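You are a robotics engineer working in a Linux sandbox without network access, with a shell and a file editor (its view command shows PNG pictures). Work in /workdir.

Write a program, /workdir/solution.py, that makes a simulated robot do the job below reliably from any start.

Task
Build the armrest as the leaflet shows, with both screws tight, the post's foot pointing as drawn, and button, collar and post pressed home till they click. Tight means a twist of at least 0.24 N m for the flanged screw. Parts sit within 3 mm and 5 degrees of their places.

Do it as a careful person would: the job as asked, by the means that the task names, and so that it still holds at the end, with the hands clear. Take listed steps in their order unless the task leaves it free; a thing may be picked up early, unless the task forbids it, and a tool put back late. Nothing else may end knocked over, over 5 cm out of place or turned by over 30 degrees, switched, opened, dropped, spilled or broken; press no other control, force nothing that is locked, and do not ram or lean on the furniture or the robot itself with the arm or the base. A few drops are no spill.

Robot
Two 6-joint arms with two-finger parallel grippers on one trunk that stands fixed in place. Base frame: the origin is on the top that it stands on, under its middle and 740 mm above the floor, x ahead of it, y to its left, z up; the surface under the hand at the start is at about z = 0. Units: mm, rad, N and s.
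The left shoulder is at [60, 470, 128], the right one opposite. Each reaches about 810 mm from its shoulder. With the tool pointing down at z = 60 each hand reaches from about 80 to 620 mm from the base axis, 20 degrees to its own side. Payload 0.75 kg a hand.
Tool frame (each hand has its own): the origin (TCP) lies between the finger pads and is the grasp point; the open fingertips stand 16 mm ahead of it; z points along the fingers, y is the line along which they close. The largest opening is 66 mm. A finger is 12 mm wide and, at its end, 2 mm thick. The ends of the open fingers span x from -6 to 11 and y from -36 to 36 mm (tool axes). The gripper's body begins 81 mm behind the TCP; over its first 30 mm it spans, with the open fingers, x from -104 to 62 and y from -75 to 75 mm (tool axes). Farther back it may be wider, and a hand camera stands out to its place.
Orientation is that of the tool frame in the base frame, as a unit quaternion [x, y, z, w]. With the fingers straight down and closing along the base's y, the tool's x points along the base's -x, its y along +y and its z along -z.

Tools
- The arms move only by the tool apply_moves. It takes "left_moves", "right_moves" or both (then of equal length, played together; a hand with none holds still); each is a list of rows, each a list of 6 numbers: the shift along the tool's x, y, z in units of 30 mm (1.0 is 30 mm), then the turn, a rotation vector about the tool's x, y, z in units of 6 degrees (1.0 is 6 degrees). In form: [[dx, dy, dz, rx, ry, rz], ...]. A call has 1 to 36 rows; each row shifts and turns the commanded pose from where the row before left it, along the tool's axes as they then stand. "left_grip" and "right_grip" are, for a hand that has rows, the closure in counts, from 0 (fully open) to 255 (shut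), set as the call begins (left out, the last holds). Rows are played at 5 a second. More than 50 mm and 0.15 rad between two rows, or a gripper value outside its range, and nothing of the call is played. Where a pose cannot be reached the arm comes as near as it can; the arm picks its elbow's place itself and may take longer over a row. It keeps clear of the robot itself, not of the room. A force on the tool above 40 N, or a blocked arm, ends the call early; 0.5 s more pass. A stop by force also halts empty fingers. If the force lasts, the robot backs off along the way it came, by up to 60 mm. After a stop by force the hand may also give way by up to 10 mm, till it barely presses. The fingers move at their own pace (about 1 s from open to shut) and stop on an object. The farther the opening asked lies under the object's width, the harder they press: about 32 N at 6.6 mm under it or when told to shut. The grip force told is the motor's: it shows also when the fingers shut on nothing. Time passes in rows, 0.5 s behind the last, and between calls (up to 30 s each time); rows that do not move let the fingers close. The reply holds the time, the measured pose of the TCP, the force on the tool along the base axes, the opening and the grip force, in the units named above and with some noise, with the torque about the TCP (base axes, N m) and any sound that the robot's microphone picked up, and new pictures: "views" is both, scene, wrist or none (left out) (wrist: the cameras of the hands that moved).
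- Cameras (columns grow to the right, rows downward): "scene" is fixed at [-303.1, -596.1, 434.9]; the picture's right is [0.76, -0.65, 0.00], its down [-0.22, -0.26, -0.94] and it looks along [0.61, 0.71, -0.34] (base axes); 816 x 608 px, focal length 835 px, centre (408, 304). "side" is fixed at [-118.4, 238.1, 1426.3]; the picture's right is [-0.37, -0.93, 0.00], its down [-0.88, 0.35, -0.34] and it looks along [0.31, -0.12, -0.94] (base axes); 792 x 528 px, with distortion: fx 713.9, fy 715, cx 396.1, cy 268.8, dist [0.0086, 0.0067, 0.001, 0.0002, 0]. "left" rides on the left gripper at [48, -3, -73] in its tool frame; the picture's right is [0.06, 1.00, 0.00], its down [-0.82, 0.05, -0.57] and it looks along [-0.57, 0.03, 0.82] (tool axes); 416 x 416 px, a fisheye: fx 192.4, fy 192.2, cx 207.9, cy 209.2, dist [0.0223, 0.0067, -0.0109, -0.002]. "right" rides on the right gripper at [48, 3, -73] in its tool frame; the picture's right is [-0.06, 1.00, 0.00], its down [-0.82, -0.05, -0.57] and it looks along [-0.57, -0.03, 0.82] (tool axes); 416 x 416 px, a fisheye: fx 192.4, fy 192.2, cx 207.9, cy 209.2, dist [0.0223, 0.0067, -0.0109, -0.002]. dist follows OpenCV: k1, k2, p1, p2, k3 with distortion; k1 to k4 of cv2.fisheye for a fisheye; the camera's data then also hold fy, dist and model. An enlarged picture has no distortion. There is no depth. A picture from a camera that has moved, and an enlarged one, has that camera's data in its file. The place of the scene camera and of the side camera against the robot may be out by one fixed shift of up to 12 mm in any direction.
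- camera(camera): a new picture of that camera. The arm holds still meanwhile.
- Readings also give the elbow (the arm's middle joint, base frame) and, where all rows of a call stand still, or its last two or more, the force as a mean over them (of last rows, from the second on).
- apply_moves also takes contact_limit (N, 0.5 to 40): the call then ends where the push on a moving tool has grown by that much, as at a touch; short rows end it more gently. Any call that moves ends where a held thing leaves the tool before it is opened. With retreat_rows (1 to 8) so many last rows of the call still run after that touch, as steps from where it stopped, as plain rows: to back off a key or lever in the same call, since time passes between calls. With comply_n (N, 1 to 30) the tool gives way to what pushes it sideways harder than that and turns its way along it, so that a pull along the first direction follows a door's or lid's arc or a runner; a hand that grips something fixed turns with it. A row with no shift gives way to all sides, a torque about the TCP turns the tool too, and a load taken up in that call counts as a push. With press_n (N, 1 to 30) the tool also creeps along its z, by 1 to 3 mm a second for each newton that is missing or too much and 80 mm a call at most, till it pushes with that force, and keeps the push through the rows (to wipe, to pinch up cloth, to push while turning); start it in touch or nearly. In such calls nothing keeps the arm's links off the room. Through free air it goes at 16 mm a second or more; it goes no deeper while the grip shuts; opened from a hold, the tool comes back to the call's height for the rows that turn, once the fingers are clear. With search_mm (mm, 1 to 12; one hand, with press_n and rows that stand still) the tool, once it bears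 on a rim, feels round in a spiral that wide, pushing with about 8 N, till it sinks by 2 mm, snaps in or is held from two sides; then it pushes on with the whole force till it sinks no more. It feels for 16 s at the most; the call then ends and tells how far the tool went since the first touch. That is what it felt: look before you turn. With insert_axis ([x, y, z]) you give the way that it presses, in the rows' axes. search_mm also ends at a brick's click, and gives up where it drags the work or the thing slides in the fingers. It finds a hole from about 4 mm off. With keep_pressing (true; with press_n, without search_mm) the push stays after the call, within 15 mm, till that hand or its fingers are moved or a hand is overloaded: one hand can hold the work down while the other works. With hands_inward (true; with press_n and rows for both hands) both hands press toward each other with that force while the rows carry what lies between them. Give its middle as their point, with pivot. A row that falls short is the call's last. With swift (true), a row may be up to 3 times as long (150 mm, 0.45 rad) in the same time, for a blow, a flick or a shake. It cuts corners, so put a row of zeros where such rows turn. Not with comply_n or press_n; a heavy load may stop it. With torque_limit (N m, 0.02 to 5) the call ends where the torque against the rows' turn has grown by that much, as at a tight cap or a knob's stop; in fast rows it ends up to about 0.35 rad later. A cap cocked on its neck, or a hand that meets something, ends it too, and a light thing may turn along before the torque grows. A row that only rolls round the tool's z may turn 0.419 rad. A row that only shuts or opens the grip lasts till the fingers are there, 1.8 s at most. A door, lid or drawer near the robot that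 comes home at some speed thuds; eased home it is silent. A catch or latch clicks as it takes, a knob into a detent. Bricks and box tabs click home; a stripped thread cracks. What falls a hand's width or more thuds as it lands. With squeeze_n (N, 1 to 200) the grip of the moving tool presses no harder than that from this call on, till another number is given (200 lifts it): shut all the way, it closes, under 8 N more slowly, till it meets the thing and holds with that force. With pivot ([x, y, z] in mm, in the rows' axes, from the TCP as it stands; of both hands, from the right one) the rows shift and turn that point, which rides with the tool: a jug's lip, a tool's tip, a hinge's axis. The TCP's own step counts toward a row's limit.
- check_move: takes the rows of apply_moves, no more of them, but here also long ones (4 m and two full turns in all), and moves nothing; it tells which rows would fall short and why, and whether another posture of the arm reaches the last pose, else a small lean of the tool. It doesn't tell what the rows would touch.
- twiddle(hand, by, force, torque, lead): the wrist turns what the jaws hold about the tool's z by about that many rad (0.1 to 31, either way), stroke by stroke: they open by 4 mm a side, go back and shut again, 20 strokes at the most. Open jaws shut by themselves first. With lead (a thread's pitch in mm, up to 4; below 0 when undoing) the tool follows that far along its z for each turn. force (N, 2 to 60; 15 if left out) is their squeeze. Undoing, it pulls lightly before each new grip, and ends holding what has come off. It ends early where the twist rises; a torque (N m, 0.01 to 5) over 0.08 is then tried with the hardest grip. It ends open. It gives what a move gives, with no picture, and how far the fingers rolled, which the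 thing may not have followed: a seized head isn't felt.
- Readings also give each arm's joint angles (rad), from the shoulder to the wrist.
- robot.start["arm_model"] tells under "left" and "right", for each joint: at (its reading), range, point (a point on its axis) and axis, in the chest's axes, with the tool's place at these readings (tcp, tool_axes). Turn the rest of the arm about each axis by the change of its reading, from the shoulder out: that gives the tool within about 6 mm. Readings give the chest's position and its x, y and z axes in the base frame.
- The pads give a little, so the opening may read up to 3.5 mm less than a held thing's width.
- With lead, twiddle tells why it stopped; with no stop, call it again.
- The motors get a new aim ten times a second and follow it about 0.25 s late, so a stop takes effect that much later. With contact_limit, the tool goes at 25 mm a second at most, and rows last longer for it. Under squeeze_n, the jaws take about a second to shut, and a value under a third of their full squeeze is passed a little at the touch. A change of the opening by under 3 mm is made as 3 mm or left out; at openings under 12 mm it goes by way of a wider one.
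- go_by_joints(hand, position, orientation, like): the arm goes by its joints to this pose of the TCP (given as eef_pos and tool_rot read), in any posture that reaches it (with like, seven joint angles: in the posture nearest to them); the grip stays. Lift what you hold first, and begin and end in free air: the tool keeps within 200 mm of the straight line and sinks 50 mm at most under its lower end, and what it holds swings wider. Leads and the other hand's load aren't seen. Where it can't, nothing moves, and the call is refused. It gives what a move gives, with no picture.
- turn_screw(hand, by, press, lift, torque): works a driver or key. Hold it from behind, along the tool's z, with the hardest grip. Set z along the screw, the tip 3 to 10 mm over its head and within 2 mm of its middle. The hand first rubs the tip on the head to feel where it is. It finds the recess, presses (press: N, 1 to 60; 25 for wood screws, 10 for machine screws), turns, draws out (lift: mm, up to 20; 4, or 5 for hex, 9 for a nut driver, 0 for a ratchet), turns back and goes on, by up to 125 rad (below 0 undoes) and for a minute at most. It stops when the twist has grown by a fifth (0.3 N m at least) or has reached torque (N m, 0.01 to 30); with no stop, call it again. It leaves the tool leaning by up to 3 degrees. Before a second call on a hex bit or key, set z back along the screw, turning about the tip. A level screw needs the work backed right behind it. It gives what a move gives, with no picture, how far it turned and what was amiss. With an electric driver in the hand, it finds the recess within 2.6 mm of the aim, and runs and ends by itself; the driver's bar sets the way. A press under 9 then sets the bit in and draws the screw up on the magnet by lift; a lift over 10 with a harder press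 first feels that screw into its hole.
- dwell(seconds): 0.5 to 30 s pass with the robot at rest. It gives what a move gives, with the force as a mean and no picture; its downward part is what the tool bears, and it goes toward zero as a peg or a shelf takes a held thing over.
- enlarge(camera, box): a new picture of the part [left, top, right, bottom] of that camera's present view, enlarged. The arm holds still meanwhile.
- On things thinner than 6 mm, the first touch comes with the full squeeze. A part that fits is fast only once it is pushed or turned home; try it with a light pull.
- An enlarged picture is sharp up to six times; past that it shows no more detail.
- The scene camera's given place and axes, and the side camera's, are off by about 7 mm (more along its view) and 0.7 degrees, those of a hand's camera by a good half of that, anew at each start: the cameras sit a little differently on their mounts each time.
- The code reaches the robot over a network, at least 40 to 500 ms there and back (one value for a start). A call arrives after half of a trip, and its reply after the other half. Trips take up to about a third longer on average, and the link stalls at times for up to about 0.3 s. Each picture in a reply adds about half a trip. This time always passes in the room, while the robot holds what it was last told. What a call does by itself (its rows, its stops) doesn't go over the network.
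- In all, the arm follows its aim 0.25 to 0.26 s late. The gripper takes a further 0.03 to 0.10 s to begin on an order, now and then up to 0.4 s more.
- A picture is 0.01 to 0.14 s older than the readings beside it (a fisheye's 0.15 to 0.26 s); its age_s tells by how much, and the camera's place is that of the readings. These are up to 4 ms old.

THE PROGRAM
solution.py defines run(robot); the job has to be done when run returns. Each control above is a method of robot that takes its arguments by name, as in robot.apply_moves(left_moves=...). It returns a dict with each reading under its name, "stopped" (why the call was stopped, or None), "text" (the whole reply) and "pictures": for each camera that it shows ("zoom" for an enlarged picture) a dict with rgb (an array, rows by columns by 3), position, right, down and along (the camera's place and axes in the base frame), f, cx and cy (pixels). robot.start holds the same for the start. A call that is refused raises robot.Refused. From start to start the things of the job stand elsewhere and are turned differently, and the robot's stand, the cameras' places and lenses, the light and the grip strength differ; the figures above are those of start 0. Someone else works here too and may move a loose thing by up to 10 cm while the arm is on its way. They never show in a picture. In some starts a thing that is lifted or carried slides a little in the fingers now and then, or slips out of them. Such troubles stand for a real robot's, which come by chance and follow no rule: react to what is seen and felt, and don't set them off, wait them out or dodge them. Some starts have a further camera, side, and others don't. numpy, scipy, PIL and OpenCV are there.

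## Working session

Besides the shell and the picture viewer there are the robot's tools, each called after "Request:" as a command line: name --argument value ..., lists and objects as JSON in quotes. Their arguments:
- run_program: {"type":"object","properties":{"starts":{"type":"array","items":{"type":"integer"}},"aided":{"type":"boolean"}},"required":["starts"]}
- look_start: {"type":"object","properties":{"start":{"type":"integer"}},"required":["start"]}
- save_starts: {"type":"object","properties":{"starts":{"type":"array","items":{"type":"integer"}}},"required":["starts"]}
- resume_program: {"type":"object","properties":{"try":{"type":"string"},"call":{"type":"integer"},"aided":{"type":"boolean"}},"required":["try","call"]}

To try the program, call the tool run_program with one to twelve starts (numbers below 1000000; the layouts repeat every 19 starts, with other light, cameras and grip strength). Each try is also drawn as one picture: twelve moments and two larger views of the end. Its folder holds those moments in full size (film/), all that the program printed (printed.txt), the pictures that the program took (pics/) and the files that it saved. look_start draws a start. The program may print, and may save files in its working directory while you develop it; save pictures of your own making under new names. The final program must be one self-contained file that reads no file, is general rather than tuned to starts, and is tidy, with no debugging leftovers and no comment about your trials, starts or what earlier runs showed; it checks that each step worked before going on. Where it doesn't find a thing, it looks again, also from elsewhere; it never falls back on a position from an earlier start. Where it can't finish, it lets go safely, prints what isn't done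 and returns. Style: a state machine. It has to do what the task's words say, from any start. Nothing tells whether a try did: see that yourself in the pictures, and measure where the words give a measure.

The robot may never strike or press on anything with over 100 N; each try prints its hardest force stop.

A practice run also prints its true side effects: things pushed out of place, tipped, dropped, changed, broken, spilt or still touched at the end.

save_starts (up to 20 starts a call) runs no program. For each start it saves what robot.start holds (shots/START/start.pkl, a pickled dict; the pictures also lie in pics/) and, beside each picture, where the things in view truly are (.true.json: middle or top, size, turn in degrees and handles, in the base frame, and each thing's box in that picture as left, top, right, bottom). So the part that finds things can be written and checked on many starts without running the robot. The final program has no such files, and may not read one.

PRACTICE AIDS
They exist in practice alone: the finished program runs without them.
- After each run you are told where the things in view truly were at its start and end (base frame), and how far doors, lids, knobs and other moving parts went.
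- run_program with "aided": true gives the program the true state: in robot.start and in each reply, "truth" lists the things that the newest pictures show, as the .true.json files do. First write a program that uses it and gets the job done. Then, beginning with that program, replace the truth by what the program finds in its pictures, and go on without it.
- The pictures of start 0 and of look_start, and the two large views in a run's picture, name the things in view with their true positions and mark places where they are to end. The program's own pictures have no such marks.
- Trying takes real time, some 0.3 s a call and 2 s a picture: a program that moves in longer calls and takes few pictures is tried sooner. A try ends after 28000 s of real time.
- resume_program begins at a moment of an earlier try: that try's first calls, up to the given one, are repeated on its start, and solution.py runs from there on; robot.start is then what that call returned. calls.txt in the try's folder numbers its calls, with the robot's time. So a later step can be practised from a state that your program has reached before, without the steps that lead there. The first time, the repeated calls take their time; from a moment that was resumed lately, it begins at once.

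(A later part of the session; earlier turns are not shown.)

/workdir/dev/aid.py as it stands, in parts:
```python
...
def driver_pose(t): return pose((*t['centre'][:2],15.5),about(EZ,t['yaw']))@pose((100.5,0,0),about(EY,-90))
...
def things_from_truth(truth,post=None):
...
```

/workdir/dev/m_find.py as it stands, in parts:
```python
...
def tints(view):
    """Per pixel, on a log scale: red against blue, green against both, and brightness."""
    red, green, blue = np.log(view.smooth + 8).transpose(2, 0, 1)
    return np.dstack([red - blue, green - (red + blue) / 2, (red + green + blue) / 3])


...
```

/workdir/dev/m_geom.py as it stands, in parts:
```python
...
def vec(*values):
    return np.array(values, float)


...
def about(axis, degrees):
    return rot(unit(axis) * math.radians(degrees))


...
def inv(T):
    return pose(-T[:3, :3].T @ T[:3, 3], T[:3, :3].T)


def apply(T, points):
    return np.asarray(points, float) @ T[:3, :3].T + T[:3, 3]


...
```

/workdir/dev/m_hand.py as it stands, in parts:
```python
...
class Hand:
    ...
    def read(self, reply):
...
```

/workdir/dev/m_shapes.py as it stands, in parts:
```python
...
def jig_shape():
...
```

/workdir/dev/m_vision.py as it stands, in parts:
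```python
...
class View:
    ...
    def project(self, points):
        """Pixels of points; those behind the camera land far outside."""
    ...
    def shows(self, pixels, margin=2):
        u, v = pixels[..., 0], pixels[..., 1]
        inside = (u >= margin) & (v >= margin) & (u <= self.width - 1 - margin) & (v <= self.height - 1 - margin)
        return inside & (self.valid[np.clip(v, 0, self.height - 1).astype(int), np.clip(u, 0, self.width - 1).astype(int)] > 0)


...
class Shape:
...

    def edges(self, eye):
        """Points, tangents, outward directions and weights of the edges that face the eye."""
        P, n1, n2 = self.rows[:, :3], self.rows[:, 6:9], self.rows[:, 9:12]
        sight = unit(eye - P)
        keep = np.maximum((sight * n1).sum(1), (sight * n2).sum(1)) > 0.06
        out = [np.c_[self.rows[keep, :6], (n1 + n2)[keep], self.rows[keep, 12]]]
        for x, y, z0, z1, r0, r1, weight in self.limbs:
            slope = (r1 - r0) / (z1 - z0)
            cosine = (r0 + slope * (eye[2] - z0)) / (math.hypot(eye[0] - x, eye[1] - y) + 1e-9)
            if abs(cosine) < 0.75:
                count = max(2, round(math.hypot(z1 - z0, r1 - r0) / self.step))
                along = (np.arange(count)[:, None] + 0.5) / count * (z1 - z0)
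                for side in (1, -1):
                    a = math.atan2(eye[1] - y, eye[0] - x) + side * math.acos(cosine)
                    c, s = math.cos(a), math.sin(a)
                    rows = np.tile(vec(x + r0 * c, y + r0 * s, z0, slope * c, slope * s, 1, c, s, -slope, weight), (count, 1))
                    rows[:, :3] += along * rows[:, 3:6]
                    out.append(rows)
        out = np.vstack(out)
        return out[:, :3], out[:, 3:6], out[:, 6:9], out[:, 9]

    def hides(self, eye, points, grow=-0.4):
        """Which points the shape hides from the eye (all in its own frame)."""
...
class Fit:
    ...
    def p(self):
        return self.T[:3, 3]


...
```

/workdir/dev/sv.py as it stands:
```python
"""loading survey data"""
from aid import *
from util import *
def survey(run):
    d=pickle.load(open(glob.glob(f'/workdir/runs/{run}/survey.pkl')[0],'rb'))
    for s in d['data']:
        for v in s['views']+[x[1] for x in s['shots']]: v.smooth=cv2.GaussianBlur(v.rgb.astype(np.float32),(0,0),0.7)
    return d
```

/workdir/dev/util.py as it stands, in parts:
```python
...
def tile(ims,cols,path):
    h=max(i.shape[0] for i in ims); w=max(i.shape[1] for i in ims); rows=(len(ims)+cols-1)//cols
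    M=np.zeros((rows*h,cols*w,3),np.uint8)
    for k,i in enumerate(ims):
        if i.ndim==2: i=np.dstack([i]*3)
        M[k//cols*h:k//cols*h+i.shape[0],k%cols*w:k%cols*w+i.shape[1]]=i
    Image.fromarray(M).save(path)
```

Request:
run_program --starts '[2,3,4,10,12,15,24,26,28,30,32,35]' --aided true

```text
start 2: the program ran to its end; ended at 36 s after 47 calls; force stops 0; side effects: none; picture: runs/035_start2/film.png
truly, at the start (base frame, mm): backing plate middle [385.0, 190.0, 24.0], turned 0.0 degrees; arm sleeve middle [447.0, 333.0, 50.0], turned 39.0 degrees; button spring middle [217.0, -179.0, 13.0], turned -179.0 degrees; flanged screw middle [517.0, 106.0, 9.0], turned 122.0 degrees; flanged screw middle [246.0, -75.0, 9.0], turned 45.0 degrees; height button middle [283.0, -167.0, 11.0], turned -50.0 degrees; guide collar middle [174.0, -11.0, 9.0], turned -44.0 degrees; arm post middle [496.0, -161.0, 30.0], turned 0.0 degrees; arm pad middle [395.0, -15.0, 31.0], turned -90.0 degrees; cross screwdriver middle [360.0, -314.0, 15.0], turned 15.0 degrees; leaflet middle [679.0, 25.0, 133.0], turned -90.0 degrees
truly, at the end (base frame, mm): backing plate middle [385.0, 190.0, 24.0], turned 0.0 degrees; arm sleeve middle [447.0, 333.0, 50.0], turned 39.0 degrees; button spring middle [217.0, -179.0, 13.0], turned -179.0 degrees; flanged screw middle [517.0, 106.0, 9.0], turned 122.0 degrees; flanged screw middle [246.0, -75.0, 9.0], turned 45.0 degrees; height button middle [283.0, -167.0, 11.0], turned -50.0 degrees; guide collar middle [174.0, -11.0, 9.0], turned -44.0 degrees; arm post middle [496.0, -161.0, 30.0], turned 0.0 degrees; leaflet middle [679.0, 25.0, 133.0], turned -90.0 degrees; arm pad middle [395.0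, -15.0, 31.0], turned -90.0 degrees; cross screwdriver middle [360.0, -314.0, 15.0], turned 15.0 degrees; insulating tape middle [685.0, 465.0, 10.0], turned -90.0 degrees
[391.94 -20.92   0.  ] -0.35644467353932513
mount 0.98 [-4.3  -6.28  7.74  0.27 -0.2  -0.1 ]
sl 0.86 mount 1.0 [-0.18 -1.42 -0.71 -0.48 -0.13 -0.18]
sr 0.88 nr 0.85 fr 0.81 nl 0.85 fl 0.78 checkpoint 47 surveyed
ok

start 3: the program ran to its end; ended at 41 s after 45 calls; force stops 0; side effects: none; picture: runs/035_start3/film.png
truly, at the start (base frame, mm): backing plate middle [385.0, 240.0, 24.0], turned 0.0 degrees; arm sleeve middle [417.0, 375.0, 50.0], turned -14.0 degrees; button spring middle [283.0, -184.0, 13.0], turned 31.0 degrees; flanged screw middle [366.0, -143.0, 9.0], turned 36.0 degrees; flanged screw middle [238.0, -49.0, 9.0], turned 122.0 degrees; height button middle [161.0, -61.0, 11.0], turned 169.0 degrees; guide collar middle [618.0, -181.0, 9.0], turned -34.0 degrees; arm post middle [235.0, 43.0, 30.0], turned -180.0 degrees; arm pad middle [395.0, 35.0, 31.0], turned -90.0 degrees; cross screwdriver middle [293.0, -279.0, 15.0], turned -8.0 degrees; leaflet middle [649.0, 149.0, 133.0], turned -87.0 degrees
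truly, at the end (base frame, mm): backing plate middle [385.0, 240.0, 24.0], turned 0.0 degrees; arm sleeve middle [417.0, 375.0, 50.0], turned -14.0 degrees; button spring middle [283.0, -184.0, 13.0], turned 31.0 degrees; flanged screw middle [366.0, -143.0, 9.0], turned 36.0 degrees; flanged screw middle [238.0, -49.0, 9.0], turned 122.0 degrees; height button middle [161.0, -61.0, 11.0], turned 169.0 degrees; guide collar middle [618.0, -181.0, 9.0], turned -34.0 degrees; arm post middle [235.0, 43.0, 30.0], turned -180.0 degrees; leaflet middle [649.0, 149.0, 133.0], turned -87.0 degrees; arm pad middle [395.0, 35.0, 31.0], turned -90.0 degrees; cross screwdriver middle [293.0, -279.0, 15.0], turned -8.0 degrees; insulating tape middle [685.0, 515.0, 10.0], turned -90.0 degrees
[400.05  34.39   0.  ] -0.8347943942246676
mount 1.0 [ 3.59  1.83 -2.2   0.13  0.04  0.23]
sl 0.84 mount 0.98 [-2.96 -3.78  4.64  0.04  0.12 -0.21]
sr 0.88 nr 0.89 fr 0.88 nl 0.76 fl 0.82 checkpoint 45 surveyed
ok

start 4: the program ran to its end; ended at 33 s after 45 calls; force stops 0; side effects: none; picture: runs/035_start4/film.png
truly, at the start (base frame, mm): backing plate middle [285.0, 190.0, 24.0], turned 0.0 degrees; arm sleeve middle [308.0, 362.0, 50.0], turned -91.0 degrees; button spring middle [378.0, 61.0, 13.0], turned -119.0 degrees; flanged screw middle [186.0, -55.0, 21.0], turned -118.0 degrees; flanged screw middle [182.0, 285.0, 9.0], turned -163.0 degrees; height button middle [127.0, -68.0, 11.0], turned -128.0 degrees; guide collar middle [200.0, -210.0, 9.0], turned -11.0 degrees; arm post middle [383.0, -106.0, 28.0], turned 65.0 degrees; arm pad middle [295.0, -15.0, 31.0], turned -90.0 degrees; leaflet middle [579.0, 25.0, 133.0], turned -90.0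 degrees; insulating tape middle [585.0, 465.0, 10.0], turned -90.0 degrees; cross screwdriver middle [229.0, -346.0, 15.0], turned -38.0 degrees
truly, at the end (base frame, mm): backing plate middle [285.0, 190.0, 24.0], turned 0.0 degrees; arm sleeve middle [308.0, 362.0, 50.0], turned -91.0 degrees; button spring middle [378.0, 61.0, 13.0], turned -119.0 degrees; flanged screw middle [186.0, -55.0, 21.0], turned -118.0 degrees; flanged screw middle [182.0, 285.0, 9.0], turned -163.0 degrees; height button middle [127.0, -68.0, 11.0], turned -128.0 degrees; guide collar middle [200.0, -210.0, 9.0], turned -11.0 degrees; arm post middle [383.0, -106.0, 28.0], turned 65.0 degrees; leaflet middle [579.0, 25.0, 133.0], turned -90.0 degrees; cross screwdriver middle [229.0, -346.0, 15.0], turned -38.0 degrees; arm pad middle [295.0, -15.0, 31.0], turned -90.0 degrees; marker pen middle [605.0, -455.0, 9.0], turned -105.0 degrees; insulating tape middle [585.0, 465.0, 10.0], turned -90.0 degrees
[292.28 -20.3    0.  ] -0.25929554092235163
mount 1.0 [ 0.79 -5.71 -4.88  0.25 -0.22  0.27]
sl 0.74 mount 1.0 [-0.1   0.18  5.02 -0.34 -0.15 -0.09]
sr 0.80 nr 0.80 fr 0.76 nl 0.68 fl 0.73 checkpoint 45 surveyed
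ok

start 10: the program ran to its end; ended at 40 s after 44 calls; force stops 0; side effects: none; picture: runs/035_start10/film.png
truly, at the start (base frame, mm): backing plate middle [385.0, 190.0, 24.0], turned 0.0 degrees; arm sleeve middle [449.0, 352.0, 50.0], turned 156.0 degrees; button spring middle [274.0, -137.0, 5.0], turned 180.0 degrees; flanged screw middle [289.0, 65.0, 9.0], turned -40.0 degrees; flanged screw middle [296.0, -73.0, 9.0], turned 71.0 degrees; height button middle [526.0, 70.0, 11.0], turned -34.0 degrees; guide collar middle [510.0, -116.0, 9.0], turned 0.0 degrees; arm post middle [198.0, -41.0, 32.0], turned -172.0 degrees; arm pad middle [395.0, -15.0, 31.0], turned -90.0 degrees; cross screwdriver middle [443.0, -296.0, 15.0], turned -9.0 degrees; leaflet middle [677.0, 17.0, 133.0], turned -89.0 degrees
truly, at the end (base frame, mm): backing plate middle [385.0, 190.0, 24.0], turned 0.0 degrees; arm sleeve middle [449.0, 352.0, 50.0], turned 156.0 degrees; button spring middle [274.0, -137.0, 5.0], turned 180.0 degrees; flanged screw middle [289.0, 65.0, 9.0], turned -40.0 degrees; flanged screw middle [296.0, -73.0, 9.0], turned 71.0 degrees; height button middle [526.0, 70.0, 11.0], turned -34.0 degrees; guide collar middle [510.0, -116.0, 9.0], turned 0.0 degrees; arm post middle [198.0, -41.0, 32.0], turned -172.0 degrees; leaflet middle [677.0, 17.0, 133.0], turned -89.0 degrees; arm pad middle [395.0, -15.0, 31.0], turned -90.0 degrees; cross screwdriver middle [443.0, -296.0, 15.0], turned -9.0 degrees; insulating tape middle [685.0, 465.0, 10.0], turned -90.0 degrees
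[392.42 -17.6    0.  ] -0.0575710379006159
mount 0.96 [-3.16  3.76  2.41 -0.11 -0.05 -0.05]
sl 0.86 mount 1.0 [ 3.83  1.94  0.07 -0.19 -0.09 -0.39]
sr 0.88 nr 0.80 fr 0.92 nl 0.82 fl 0.87 checkpoint 44 surveyed
ok

start 12: the program ran to its end; ended at 38 s after 39 calls; force stops 0; side effects: none; picture: runs/035_start12/film.png
truly, at the start (base frame, mm): backing plate middle [385.0, 190.0, 24.0], turned 0.0 degrees; arm sleeve middle [278.0, 370.0, 50.0], turned 4.0 degrees; button spring middle [475.0, 32.0, 5.0], turned 90.0 degrees; flanged screw middle [286.0, 275.0, 9.0], turned -22.0 degrees; flanged screw middle [469.0, -17.0, 9.0], turned 66.0 degrees; height button middle [541.0, -282.0, 11.0], turned 25.0 degrees; guide collar middle [124.0, -84.0, 9.0], turned 155.0 degrees; arm post middle [473.0, -205.0, 22.0], turned 105.0 degrees; arm pad middle [395.0, -15.0, 31.0], turned -90.0 degrees; cross screwdriver middle [316.0, -358.0, 15.0], turned 4.0 degrees; leaflet middle [677.0, 85.0, 133.0], turned -91.0 degrees
truly, at the end (base frame, mm): backing plate middle [385.0, 190.0, 24.0], turned 0.0 degrees; arm sleeve middle [278.0, 370.0, 50.0], turned 4.0 degrees; button spring middle [475.0, 32.0, 5.0], turned 90.0 degrees; flanged screw middle [286.0, 275.0, 9.0], turned -22.0 degrees; flanged screw middle [469.0, -17.0, 9.0], turned 66.0 degrees; height button middle [541.0, -282.0, 11.0], turned 25.0 degrees; guide collar middle [124.0, -84.0, 9.0], turned 155.0 degrees; arm post middle [473.0, -205.0, 22.0], turned 105.0 degrees; leaflet middle [677.0, 85.0, 133.0], turned -91.0 degrees; cross screwdriver middle [316.0, -358.0, 15.0], turned 4.0 degrees; arm pad middle [395.0, -15.0, 31.0], turned -90.0 degrees; insulating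 tape middle [685.0, 465.0, 10.0], turned -90.0 degrees
[397.15 -14.23  -0.  ] 0.10879617769723303
mount 1.0 [-1.96  3.78 -1.84  0.24 -0.    0.45]
sl 0.88 mount 0.96 [ 0.51 -3.68 -2.82 -0.28 -0.05 -0.46]
sr 0.93 nr 0.91 fr 0.91 nl 0.90 fl 0.82 checkpoint 39 surveyed
ok

start 15: the program ran to its end; ended at 34 s after 46 calls; force stops 0; side effects: none; picture: runs/035_start15/film.png
truly, at the start (base frame, mm): backing plate middle [385.0, 240.0, 24.0], turned 0.0 degrees; arm sleeve middle [335.0, 400.0, 50.0], turned -145.0 degrees; button spring middle [316.0, 97.0, 5.0], turned -92.0 degrees; flanged screw middle [171.0, -90.0, 9.0], turned -101.0 degrees; flanged screw middle [412.0, -201.0, 9.0], turned 87.0 degrees; height button middle [352.0, -135.0, 11.0], turned -161.0 degrees; guide collar middle [153.0, 61.0, 9.0], turned -69.0 degrees; arm post middle [185.0, -189.0, 22.0], turned 99.0 degrees; arm pad middle [395.0, 35.0, 31.0], turned -90.0 degrees; cross screwdriver middle [379.0, -281.0, 15.0], turned 11.0 degrees; leaflet middle [639.0, -30.0, 133.0], turned -93.0 degrees
truly, at the end (base frame, mm): backing plate middle [385.0, 240.0, 24.0], turned 0.0 degrees; arm sleeve middle [335.0, 400.0, 50.0], turned -145.0 degrees; button spring middle [316.0, 97.0, 5.0], turned -92.0 degrees; flanged screw middle [171.0, -90.0, 9.0], turned -101.0 degrees; flanged screw middle [412.0, -201.0, 9.0], turned 87.0 degrees; height button middle [352.0, -135.0, 11.0], turned -161.0 degrees; guide collar middle [153.0, 61.0, 9.0], turned -69.0 degrees; arm post middle [185.0, -189.0, 22.0], turned 99.0 degrees; arm pad middle [395.0, 35.0, 31.0], turned -90.0 degrees; cross screwdriver middle [379.0, -281.0, 15.0], turned 11.0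 degrees; leaflet middle [639.0, -30.0, 133.0], turned -93.0 degrees; insulating tape middle [685.0, 515.0, 10.0], turned -90.0 degrees
[401.27  39.78   0.  ] -0.3869307733394218
mount 0.99 [-1.26  0.64 -2.22  0.01 -0.08 -0.06]
sl 0.90 mount 0.98 [-0.52 -1.39  0.03 -0.09 -0.25  0.01]
sr 0.91 nr 0.88 fr 0.89 nl 0.90 fl 0.87 checkpoint 46 surveyed
ok

start 24: the program ran to its end; ended at 43 s after 42 calls; force stops 0; side effects: none; picture: runs/035_start24/film.png
truly, at the start (base frame, mm): backing plate middle [385.0, 190.0, 24.0], turned 0.0 degrees; arm sleeve middle [369.0, 276.0, 50.0], turned -173.0 degrees; button spring middle [256.0, 92.0, 13.0], turned 65.0 degrees; flanged screw middle [179.0, -163.0, 9.0], turned -77.0 degrees; flanged screw middle [274.0, -255.0, 9.0], turned 138.0 degrees; height button middle [286.0, 44.0, 11.0], turned -114.0 degrees; guide collar middle [530.0, -139.0, 9.0], turned 66.0 degrees; arm post middle [530.0, -230.0, 22.0], turned 90.0 degrees; cross screwdriver middle [334.0, -333.0, 15.0], turned -12.0 degrees; arm pad middle [395.0, -15.0, 31.0], turned -90.0 degrees; leaflet middle [666.0, 50.0, 133.0], turned -86.0 degrees
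truly, at the end (base frame, mm): backing plate middle [385.0, 190.0, 24.0], turned 0.0 degrees; arm sleeve middle [369.0, 276.0, 50.0], turned -173.0 degrees; button spring middle [256.0, 92.0, 13.0], turned 65.0 degrees; flanged screw middle [179.0, -163.0, 9.0], turned -77.0 degrees; flanged screw middle [274.0, -255.0, 9.0], turned 138.0 degrees; height button middle [286.0, 44.0, 11.0], turned -114.0 degrees; guide collar middle [530.0, -139.0, 9.0], turned 66.0 degrees; arm post middle [530.0, -230.0, 22.0], turned 90.0 degrees; leaflet middle [666.0, 50.0, 133.0], turned -86.0 degrees; arm pad middle [395.0, -15.0, 31.0], turned -90.0 degrees; cross screwdriver middle [334.0, -333.0, 15.0], turned -12.0 degrees; insulating tape middle [685.0, 465.0, 10.0], turned -90.0 degrees
[396.2   -3.12  -0.  ] -0.5463705092642814
mount 0.97 [-2.24 -0.05 -0.34 -0.21 -0.19 -0.  ]
sl 0.93 mount 0.98 [-4.86  1.57  3.53 -0.37  0.1   0.18]
sr 0.94 nr 0.90 fr 0.91 nl 0.92 fl 0.87 checkpoint 42 surveyed
ok

start 26: the program ran to its end; ended at 32 s after 47 calls; force stops 0; side effects: none; picture: runs/035_start26/film.png
truly, at the start (base frame, mm): backing plate middle [385.0, 190.0, 24.0], turned 0.0 degrees; arm sleeve middle [459.0, 363.0, 50.0], turned -100.0 degrees; button spring middle [265.0, -142.0, 13.0], turned 66.0 degrees; flanged screw middle [430.0, -167.0, 9.0], turned -127.0 degrees; flanged screw middle [294.0, 109.0, 9.0], turned 53.0 degrees; height button middle [228.0, -52.0, 11.0], turned -90.0 degrees; guide collar middle [328.0, -210.0, 9.0], turned -95.0 degrees; arm post middle [503.0, -185.0, 22.0], turned 125.0 degrees; arm pad middle [395.0, -15.0, 31.0], turned -90.0 degrees; cross screwdriver middle [379.0, -355.0, 15.0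], turned 17.0 degrees; leaflet middle [679.0, 25.0, 133.0], turned -90.0 degrees
truly, at the end (base frame, mm): backing plate middle [385.0, 190.0, 24.0], turned 0.0 degrees; arm sleeve middle [459.0, 363.0, 50.0], turned -100.0 degrees; button spring middle [265.0, -142.0, 13.0], turned 66.0 degrees; flanged screw middle [430.0, -167.0, 9.0], turned -127.0 degrees; flanged screw middle [294.0, 109.0, 9.0], turned 53.0 degrees; height button middle [228.0, -52.0, 11.0], turned -90.0 degrees; guide collar middle [328.0, -210.0, 9.0], turned -95.0 degrees; arm post middle [503.0, -185.0, 22.0], turned 125.0 degrees; leaflet middle [679.0, 25.0, 133.0], turned -90.0 degrees; cross screwdriver middle [379.0, -355.0, 15.0], turned 17.0 degrees; arm pad middle [395.0, -15.0, 31.0], turned -90.0 degrees; insulating tape middle [685.0, 465.0, 10.0], turned -90.0 degrees
[394.4   -5.53  -0.  ] 0.24631320111016072
mount 0.97 [ 3.1  -1.44  4.21 -0.24  0.22  0.44]
sl 0.90 mount 1.0 [-4.56  0.04  3.79 -0.12 -0.18 -0.34]
sr 0.90 nr 0.86 fr 0.91 nl 0.88 fl 0.86 checkpoint 47 surveyed
ok

start 28: the program ran to its end; ended at 33 s after 40 calls; force stops 0; side effects: none; picture: runs/035_start28/film.png
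truly, at the start (base frame, mm): backing plate middle [335.0, 290.0, 24.0], turned 0.0 degrees; arm sleeve middle [336.0, 374.0, 50.0], turned 179.0 degrees; button spring middle [481.0, 67.0, 13.0], turned 84.0 degrees; flanged screw middle [454.0, 152.0, 9.0], turned -2.0 degrees; flanged screw middle [192.0, -148.0, 9.0], turned 110.0 degrees; height button middle [466.0, 1.0, 11.0], turned -86.0 degrees; guide collar middle [141.0, -27.0, 9.0], turned 25.0 degrees; arm post middle [403.0, -144.0, 22.0], turned -82.0 degrees; arm pad middle [345.0, 85.0, 31.0], turned -90.0 degrees; cross screwdriver middle [325.0, -226.0, 15.0], turned -4.0 degrees; leaflet middle [614.0, 115.0, 133.0], turned -93.0 degrees
truly, at the end (base frame, mm): backing plate middle [335.0, 290.0, 24.0], turned 0.0 degrees; arm sleeve middle [336.0, 374.0, 50.0], turned 179.0 degrees; button spring middle [481.0, 67.0, 13.0], turned 84.0 degrees; flanged screw middle [454.0, 152.0, 9.0], turned -2.0 degrees; flanged screw middle [192.0, -148.0, 9.0], turned 110.0 degrees; height button middle [466.0, 1.0, 11.0], turned -86.0 degrees; guide collar middle [141.0, -27.0, 9.0], turned 25.0 degrees; arm post middle [403.0, -144.0, 22.0], turned -82.0 degrees; leaflet middle [614.0, 115.0, 133.0], turned -93.0 degrees; arm pad middle [345.0, 85.0, 31.0], turned -90.0 degrees; cross screwdriver middle [325.0, -226.0, 15.0], turned -4.0 degrees; insulating tape middle [635.0, 565.0, 10.0], turned -90.0 degrees; marker pen middle [655.0, -355.0, 9.0], turned -105.0 degrees
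[343.08  80.42   0.  ] -0.7215388204869251
mount 1.0 [ 6.94 -2.92 -5.83  0.41  0.23  0.03]
sl 0.83 mount 0.99 [-3.48 -3.28 -5.85  0.1  -0.13  0.12]
sr 0.92 nr 0.86 fr 0.83 nl 0.84 fl 0.80 checkpoint 40 surveyed
ok

start 30: the program ran to its end; ended at 31 s after 44 calls; force stops 0; side effects: none; picture: runs/035_start30/film.png
truly, at the start (base frame, mm): backing plate middle [385.0, 190.0, 24.0], turned 0.0 degrees; arm sleeve middle [461.0, 349.0, 50.0], turned -53.0 degrees; button spring middle [239.0, -140.0, 13.0], turned 174.0 degrees; flanged screw middle [269.0, 108.0, 9.0], turned -114.0 degrees; flanged screw middle [466.0, -77.0, 9.0], turned -71.0 degrees; height button middle [377.0, -181.0, 11.0], turned 74.0 degrees; guide collar middle [194.0, -204.0, 9.0], turned -27.0 degrees; arm post middle [573.0, -335.0, 22.0], turned -178.0 degrees; arm pad middle [395.0, -15.0, 31.0], turned -90.0 degrees; cross screwdriver middle [416.0, -344.0, 15.0], turned 6.0 degrees; leaflet middle [684.0, -8.0, 133.0], turned -84.0 degrees
truly, at the end (base frame, mm): backing plate middle [385.0, 190.0, 24.0], turned 0.0 degrees; arm sleeve middle [461.0, 349.0, 50.0], turned -53.0 degrees; button spring middle [239.0, -140.0, 13.0], turned 174.0 degrees; flanged screw middle [269.0, 108.0, 9.0], turned -114.0 degrees; flanged screw middle [466.0, -77.0, 9.0], turned -71.0 degrees; height button middle [377.0, -181.0, 11.0], turned 74.0 degrees; guide collar middle [194.0, -204.0, 9.0], turned -27.0 degrees; arm post middle [573.0, -335.0, 22.0], turned -178.0 degrees; arm pad middle [395.0, -15.0, 31.0], turned -90.0 degrees; cross screwdriver middle [416.0, -344.0, 15.0], turned 6.0 degrees; leaflet middle [684.0, -8.0, 133.0], turned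 -84.0 degrees; insulating tape middle [685.0, 465.0, 10.0], turned -90.0 degrees
[401.04 -11.6    0.  ] 0.2423865186292447
mount 1.0 [ 0.96 -0.65  3.54  0.38 -0.11  0.24]
sl 0.91 mount 1.0 [ 1.03 -2.13 -1.   -0.16 -0.04 -0.14]
sr 0.90 nr 0.88 fr 0.92 nl 0.87 fl 0.84 checkpoint 44 surveyed
ok

start 32: the program ran to its end; ended at 29 s after 43 calls; force stops 0; side effects: none; picture: runs/035_start32/film.png
truly, at the start (base frame, mm): backing plate middle [385.0, 190.0, 24.0], turned 0.0 degrees; arm sleeve middle [280.0, 327.0, 50.0], turned -25.0 degrees; button spring middle [196.0, -232.0, 13.0], turned -23.0 degrees; flanged screw middle [198.0, -82.0, 9.0], turned 35.0 degrees; flanged screw middle [526.0, 23.0, 9.0], turned 92.0 degrees; height button middle [376.0, -209.0, 11.0], turned -43.0 degrees; guide collar middle [494.0, -100.0, 9.0], turned 158.0 degrees; arm post middle [501.0, -211.0, 31.0], turned -62.0 degrees; cross screwdriver middle [284.0, -300.0, 15.0], turned 7.0 degrees; arm pad middle [395.0, -15.0, 31.0], turned -90.0 degrees; leaflet middle [679.0, 25.0, 133.0], turned -90.0 degrees
truly, at the end (base frame, mm): backing plate middle [385.0, 190.0, 24.0], turned 0.0 degrees; arm sleeve middle [280.0, 327.0, 50.0], turned -25.0 degrees; button spring middle [196.0, -232.0, 13.0], turned -23.0 degrees; flanged screw middle [198.0, -82.0, 9.0], turned 35.0 degrees; flanged screw middle [526.0, 23.0, 9.0], turned 92.0 degrees; height button middle [376.0, -209.0, 11.0], turned -43.0 degrees; guide collar middle [494.0, -100.0, 9.0], turned 158.0 degrees; arm post middle [501.0, -211.0, 31.0], turned -62.0 degrees; leaflet middle [679.0, 25.0, 133.0], turned -90.0 degrees; arm pad middle [395.0, -15.0, 31.0],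 turned -90.0 degrees; cross screwdriver middle [284.0, -300.0, 15.0], turned 7.0 degrees; insulating tape middle [685.0, 465.0, 10.0], turned -90.0 degrees
[388.51 -15.5    0.  ] -0.44340439560837813
mount 1.0 [-0.64  0.02  0.56 -0.14  0.31  0.26]
sl 0.90 mount 1.0 [-3.43  0.57 -2.35 -0.29 -0.23 -0.18]
sr 0.90 nr 0.91 fr 0.92 nl 0.87 fl 0.84 checkpoint 43 surveyed
ok

start 35: the program ran to its end; ended at 32 s after 44 calls; force stops 0; side effects: none; picture: runs/035_start35/film.png
truly, at the start (base frame, mm): backing plate middle [335.0, 240.0, 24.0], turned 0.0 degrees; arm sleeve middle [345.0, 418.0, 50.0], turned -88.0 degrees; button spring middle [277.0, -190.0, 13.0], turned 46.0 degrees; flanged screw middle [159.0, -22.0, 9.0], turned 92.0 degrees; flanged screw middle [506.0, -44.0, 9.0], turned -107.0 degrees; height button middle [498.0, -88.0, 11.0], turned -179.0 degrees; guide collar middle [443.0, -101.0, 9.0], turned 82.0 degrees; arm post middle [433.0, 23.0, 29.0], turned 15.0 degrees; arm pad middle [345.0, 35.0, 31.0], turned -90.0 degrees; cross screwdriver middle [448.0, -235.0, 15.0], turned 27.0 degrees; leaflet middle [629.0, 75.0, 133.0], turned -90.0 degrees
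truly, at the end (base frame, mm): backing plate middle [335.0, 240.0, 24.0], turned 0.0 degrees; arm sleeve middle [345.0, 418.0, 50.0], turned -88.0 degrees; button spring middle [277.0, -190.0, 13.0], turned 46.0 degrees; flanged screw middle [159.0, -22.0, 9.0], turned 92.0 degrees; flanged screw middle [506.0, -44.0, 9.0], turned -107.0 degrees; height button middle [498.0, -88.0, 11.0], turned -179.0 degrees; guide collar middle [443.0, -101.0, 9.0], turned 82.0 degrees; arm post middle [433.0, 23.0, 29.0], turned 15.0 degrees; leaflet middle [629.0, 75.0, 133.0], turned -90.0 degrees; arm pad middle [345.0, 35.0, 31.0], turned -90.0 degrees; cross screwdriver middle [448.0, -235.0, 15.0], turned 27.0 degrees; insulating tape middle [635.0, 515.0, 10.0], turned -90.0 degrees; marker pen middle [655.0, -405.0, 9.0], turned -105.0 degrees
[343.24  38.79  -0.  ] -0.1324108389375423
mount 0.95 [ 1.43 -4.12 -5.11 -0.08 -0.63  0.04]
sl 0.87 mount 0.97 [ 1.2   3.59 -3.05  0.09 -0.01  0.1 ]
sr 0.94 nr 0.92 fr 0.84 nl 0.86 fl 0.72 checkpoint 44 surveyed
ok
```

```bash
cd /workdir
cat >> dev/m_find.py <<'E'


def ramp(values, low, high):
    return np.clip((values - low) / (high - low), 0, 1).astype(np.float32)


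class Colours:
    """A picture at half size, sorted by colour against the bench round about."""

    def __init__(self, view, fixtures):
        self.view, self.eye = view, view.T[:3, 3]
        self.rays = view.rays(np.stack(np.meshgrid(np.arange(0, view.width, 2), np.arange(0, view.height, 2)), -1))
        self.valid = view.valid[::2, ::2] > 0
        self.floor = self.eye + self.rays * (self.eye[2] / np.maximum(-self.rays[..., 2:], 1e-3))
        x, y = self.floor[..., 0], self.floor[..., 1]
        self.fixed = np.any([self.cover(shape, T, 1.5) for shape, T in fixtures], 0)
        self.bench = self.valid & ~self.fixed & (x > 30) & (x < 720) & (np.abs(y) < 560)
        tint = tints(view)[::2, ::2]
        chosen = self.bench if self.bench.sum() > 200 else self.valid
        usual = np.percentile(tint[chosen], 60, axis=0)
        plain = np.float32(chosen & np.all(np.abs(tint - usual) < (0.17, 0.06, 0.45), -1))[..., None]
        blurred = cv2.GaussianBlur(np.dstack([tint * plain, plain]), (0, 0), 14)
        warm, green, bright = (tint - (blurred[..., :3] + 0.02 * usual) / (blurred[..., 3:] + 0.02)).transpose(2, 0, 1)
        grey = ramp(-warm, 0.09, 0.2) * ramp(warm + 0.1 * bright, -0.75, -0.6) * ramp(-green, -0.2, -0.12)
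        self.maps = {"dark": np.maximum(ramp(-bright, 0.75, 1.0), grey * ramp(-bright, 0.25, 0.5)),
                     "pale": grey * ramp(bright, -0.65, -0.35),
                     "white": grey * ramp(bright, 0.1, 0.3),
                     "orange": ramp(warm, 0.45, 0.65) * ramp(-green, -0.02, 0.04),
                     "yellow": ramp(warm, 0.2, 0.4) * ramp(green, 0.14, 0.24)}
        self.raw = (warm, green, bright)

    def cover(self, shape, T, grow=0.0):
        """The pixels that a shape covers."""
        eye, rays = apply(inv(T), self.eye), self.rays @ T[:3, :3]
        middle, radius = shape.ball()
        far = np.linalg.norm(middle - eye)
        near = rays @ (middle - eye) > math.sqrt(far ** 2 - (radius + grow) ** 2) if far > radius + grow else np.ones_like(self.valid)
        near[near] = shape.hides(eye, eye + 3000 * rays[near], grow)
        return near
E
python - <<'E'
s=open('/workdir/dev/m_vision.py').read()
s=s.replace('''    def edges(self, eye):''','''    def ball(self):
        """The middle and radius of a ball round all that the shape fills."""
        solids = self.boxes + [(vec(x, y, (z0 + z1) / 2), vec(r, r, (z1 - z0) / 2)) for x, y, r, z0, z1 in self.drums]
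        low, high = np.min([m - h for m, h in solids], 0), np.max([m + h for m, h in solids], 0)
        return (low + high) / 2, np.linalg.norm(high - low) / 2

    def edges(self, eye):''')
open('/workdir/dev/m_vision.py','w').write(s)
E
cat >> dev/sv.py <<'E'
RUNS=sorted(p.split('/')[-2] for p in glob.glob('/workdir/runs/03[45]*/survey.pkl'))
def paint(c):
    m=c.maps; im=np.full(c.valid.shape+(3,),(60,90,60.))
    im[~c.bench]=(30,30,80)
    for k,col in (('pale',(170,170,170)),('white',(255,255,255)),('dark',(0,0,0)),('orange',(255,110,0)),('yellow',(255,255,0))):
        im=im*(1-m[k][...,None])+vec(*col)*m[k][...,None]
    im[~c.valid]=(90,0,0)
    return im.astype(np.uint8)
def fixtures(d):
    return [(jig_shape(),d['jig']),(POLE.shape,np.eye(4))]+[(t.kind.shape,d['M']@t.T) for t in things_from_truth([t for t in d['truth'] if t['name']=='leaflet'])[1:]]
E
cat > tmp/t44.py <<'E'
import sys; sys.path.insert(0,'/workdir/dev')
from sv import *
ims=[]
for k,run in enumerate(RUNS):
    d=survey(run)
    for s in (d['data'][k%6],d['data'][(k+3)%6]):
        t=time.time(); c=Colours(s['views'][0],fixtures(d)); dt=time.time()-t
        ims+=[s['views'][0].rgb[::2,::2],paint(c)]
print(dt)
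tile(ims,8,'tmp/m.png')
E
python tmp/t44.py
```

```text
0.04204058647155762
```

View /workdir/tmp/m.png

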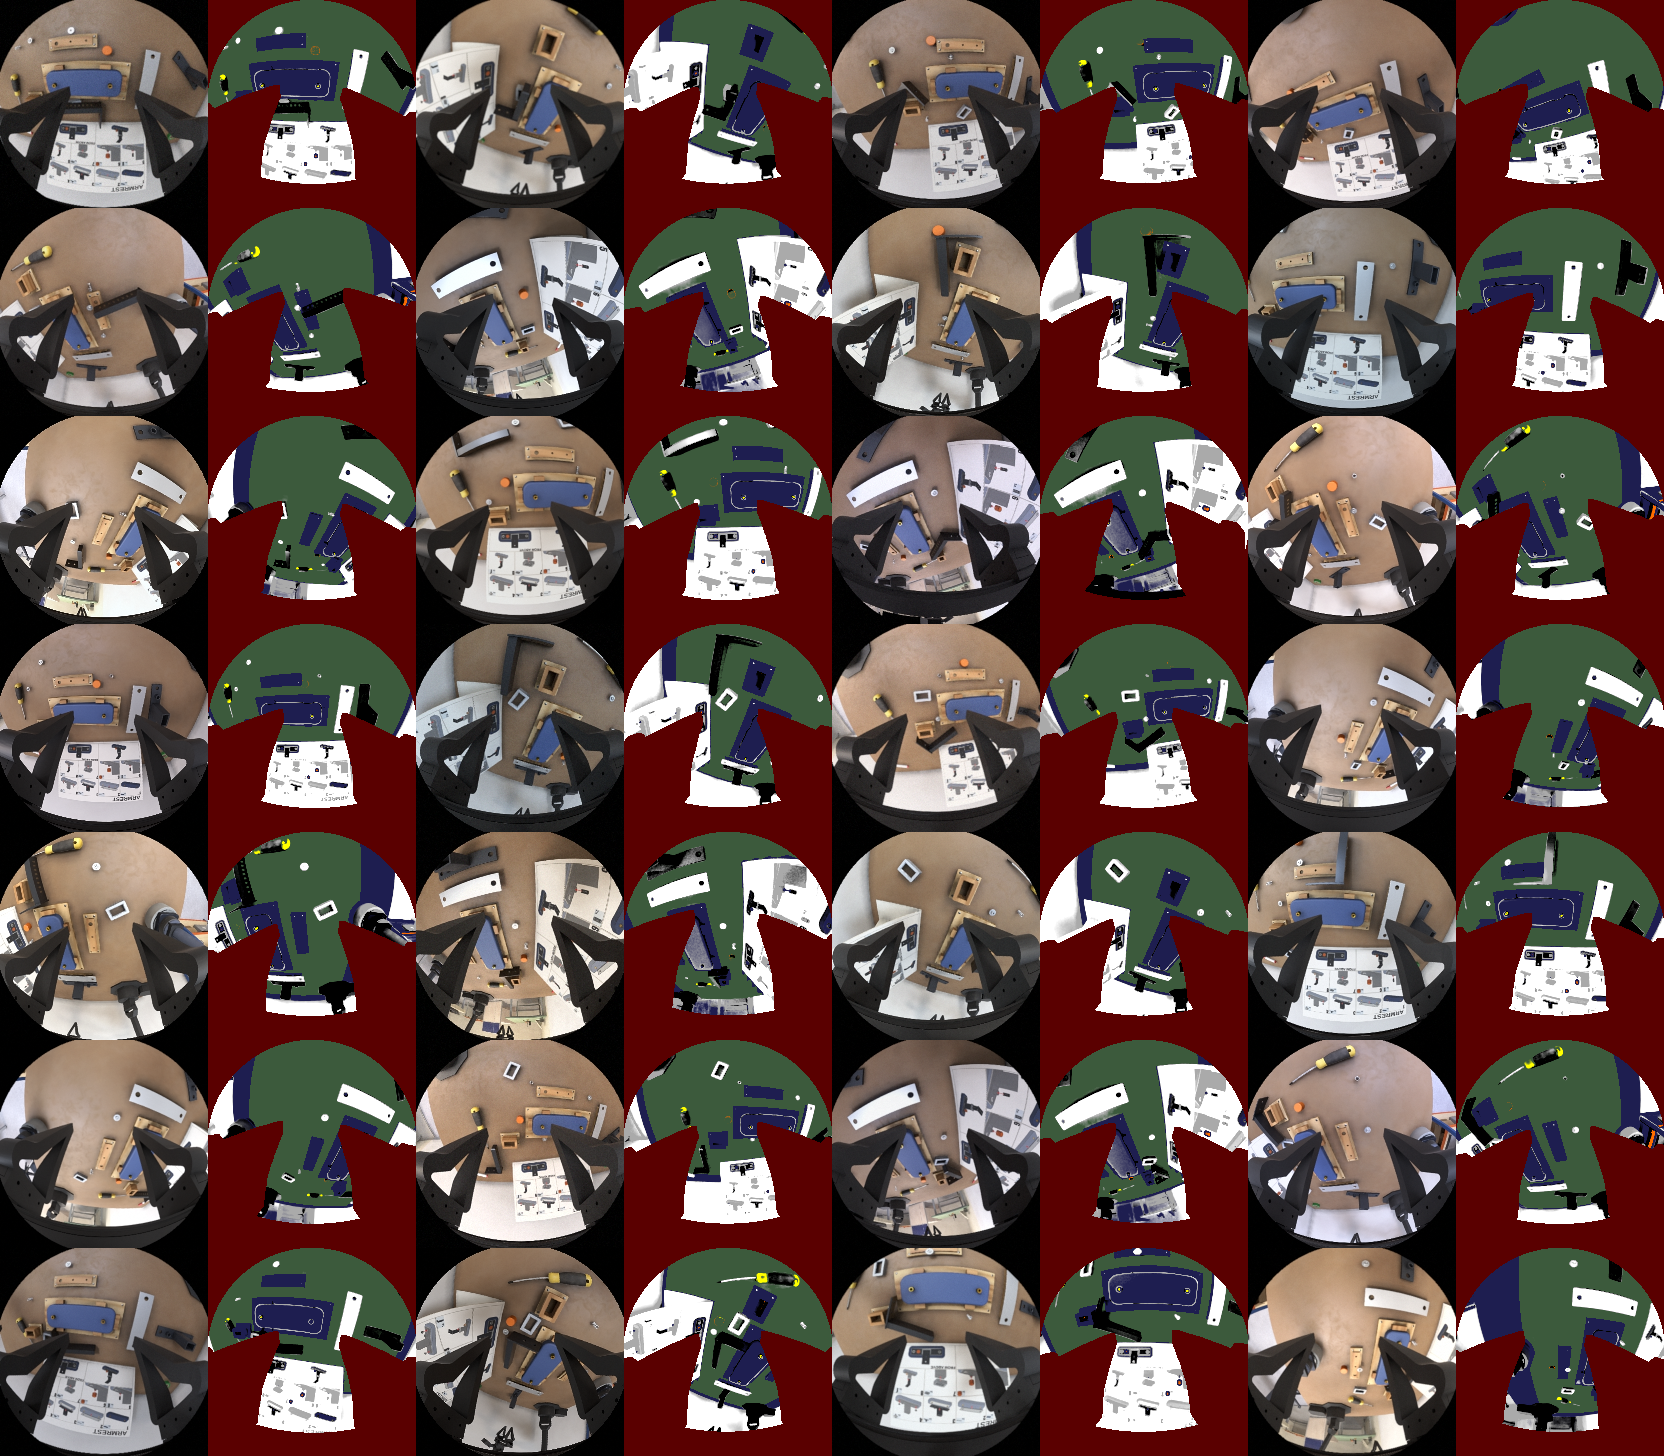

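```bash
cd /workdir; cat > tmp/t45.py <<'E'
import sys; sys.path.insert(0,'/workdir/dev')
from sv import *
from collections import defaultdict
vals=defaultdict(list)
for k,run in enumerate(RUNS):
    d=survey(run); M=d['M']; T={t['name']:t for t in d['truth']}
    pts={'button':[apply(M,vec(*T['height button']['centre'])+(0,0,9))],'wood':apply(d['jig'],[(55,20,12),(-125,-52,18),(70,-235,50),(-50,70,28)]),'pad':apply(d['jig'],[(0,0,38)]),
         'yellow':apply(M@driver_pose(T['cross screwdriver']),[(0,0,110),(0,0,193)]),'grip':apply(M@driver_pose(T['cross screwdriver']),[(0,0,150)]),'stud':apply(d['jig'],[(5,85,49)])}
    for s in d['data']:
        v=s['views'][0]; c=Colours(v,fixtures(d))
        for n,P in pts.items():
            for p in P:
                u=v.project(p)
                if v.shows(u,5) and np.linalg.norm(p-c.eye)<420: i=(u/2).round().astype(int); vals[n].append([r[i[1],i[0]] for r in c.raw])
for n,a in vals.items(): print(n,len(a),*[np.percentile(np.array(a)[:,j],(5,25,50,75,95)) for j in range(3)])
E
python tmp/t45.py
```

```text
button 45 [0.16 0.59 0.72 0.84 0.99] [-0.01  0.03  0.05  0.08  0.11] [0.02 0.08 0.12 0.16 0.25]
wood 187 [-0.21  0.06  0.15  0.19  0.24] [-0.02  0.03  0.04  0.05  0.06] [-0.01  0.18  0.22  0.26  0.3 ]
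pad 65 [-0.98 -0.96 -0.91 -0.81 -0.66] [-0.11 -0.1  -0.1  -0.09 -0.08] [-0.15 -0.08 -0.05 -0.04 -0.  ]
stud 56 [-0.48 -0.31 -0.16 -0.01  0.14] [-0.06 -0.03  0.01  0.07  0.13] [-0.26 -0.12 -0.04  0.07  0.13]
yellow 56 [0.03 0.25 0.32 0.41 0.53] [0.16 0.22 0.24 0.26 0.29] [-0.69  0.18  0.31  0.38  0.47]
grip 29 [-0.35 -0.3  -0.29 -0.26 -0.25] [-0.02 -0.01 -0.01  0.    0.01] [-0.58 -0.47 -0.41 -0.36 -0.27]
```

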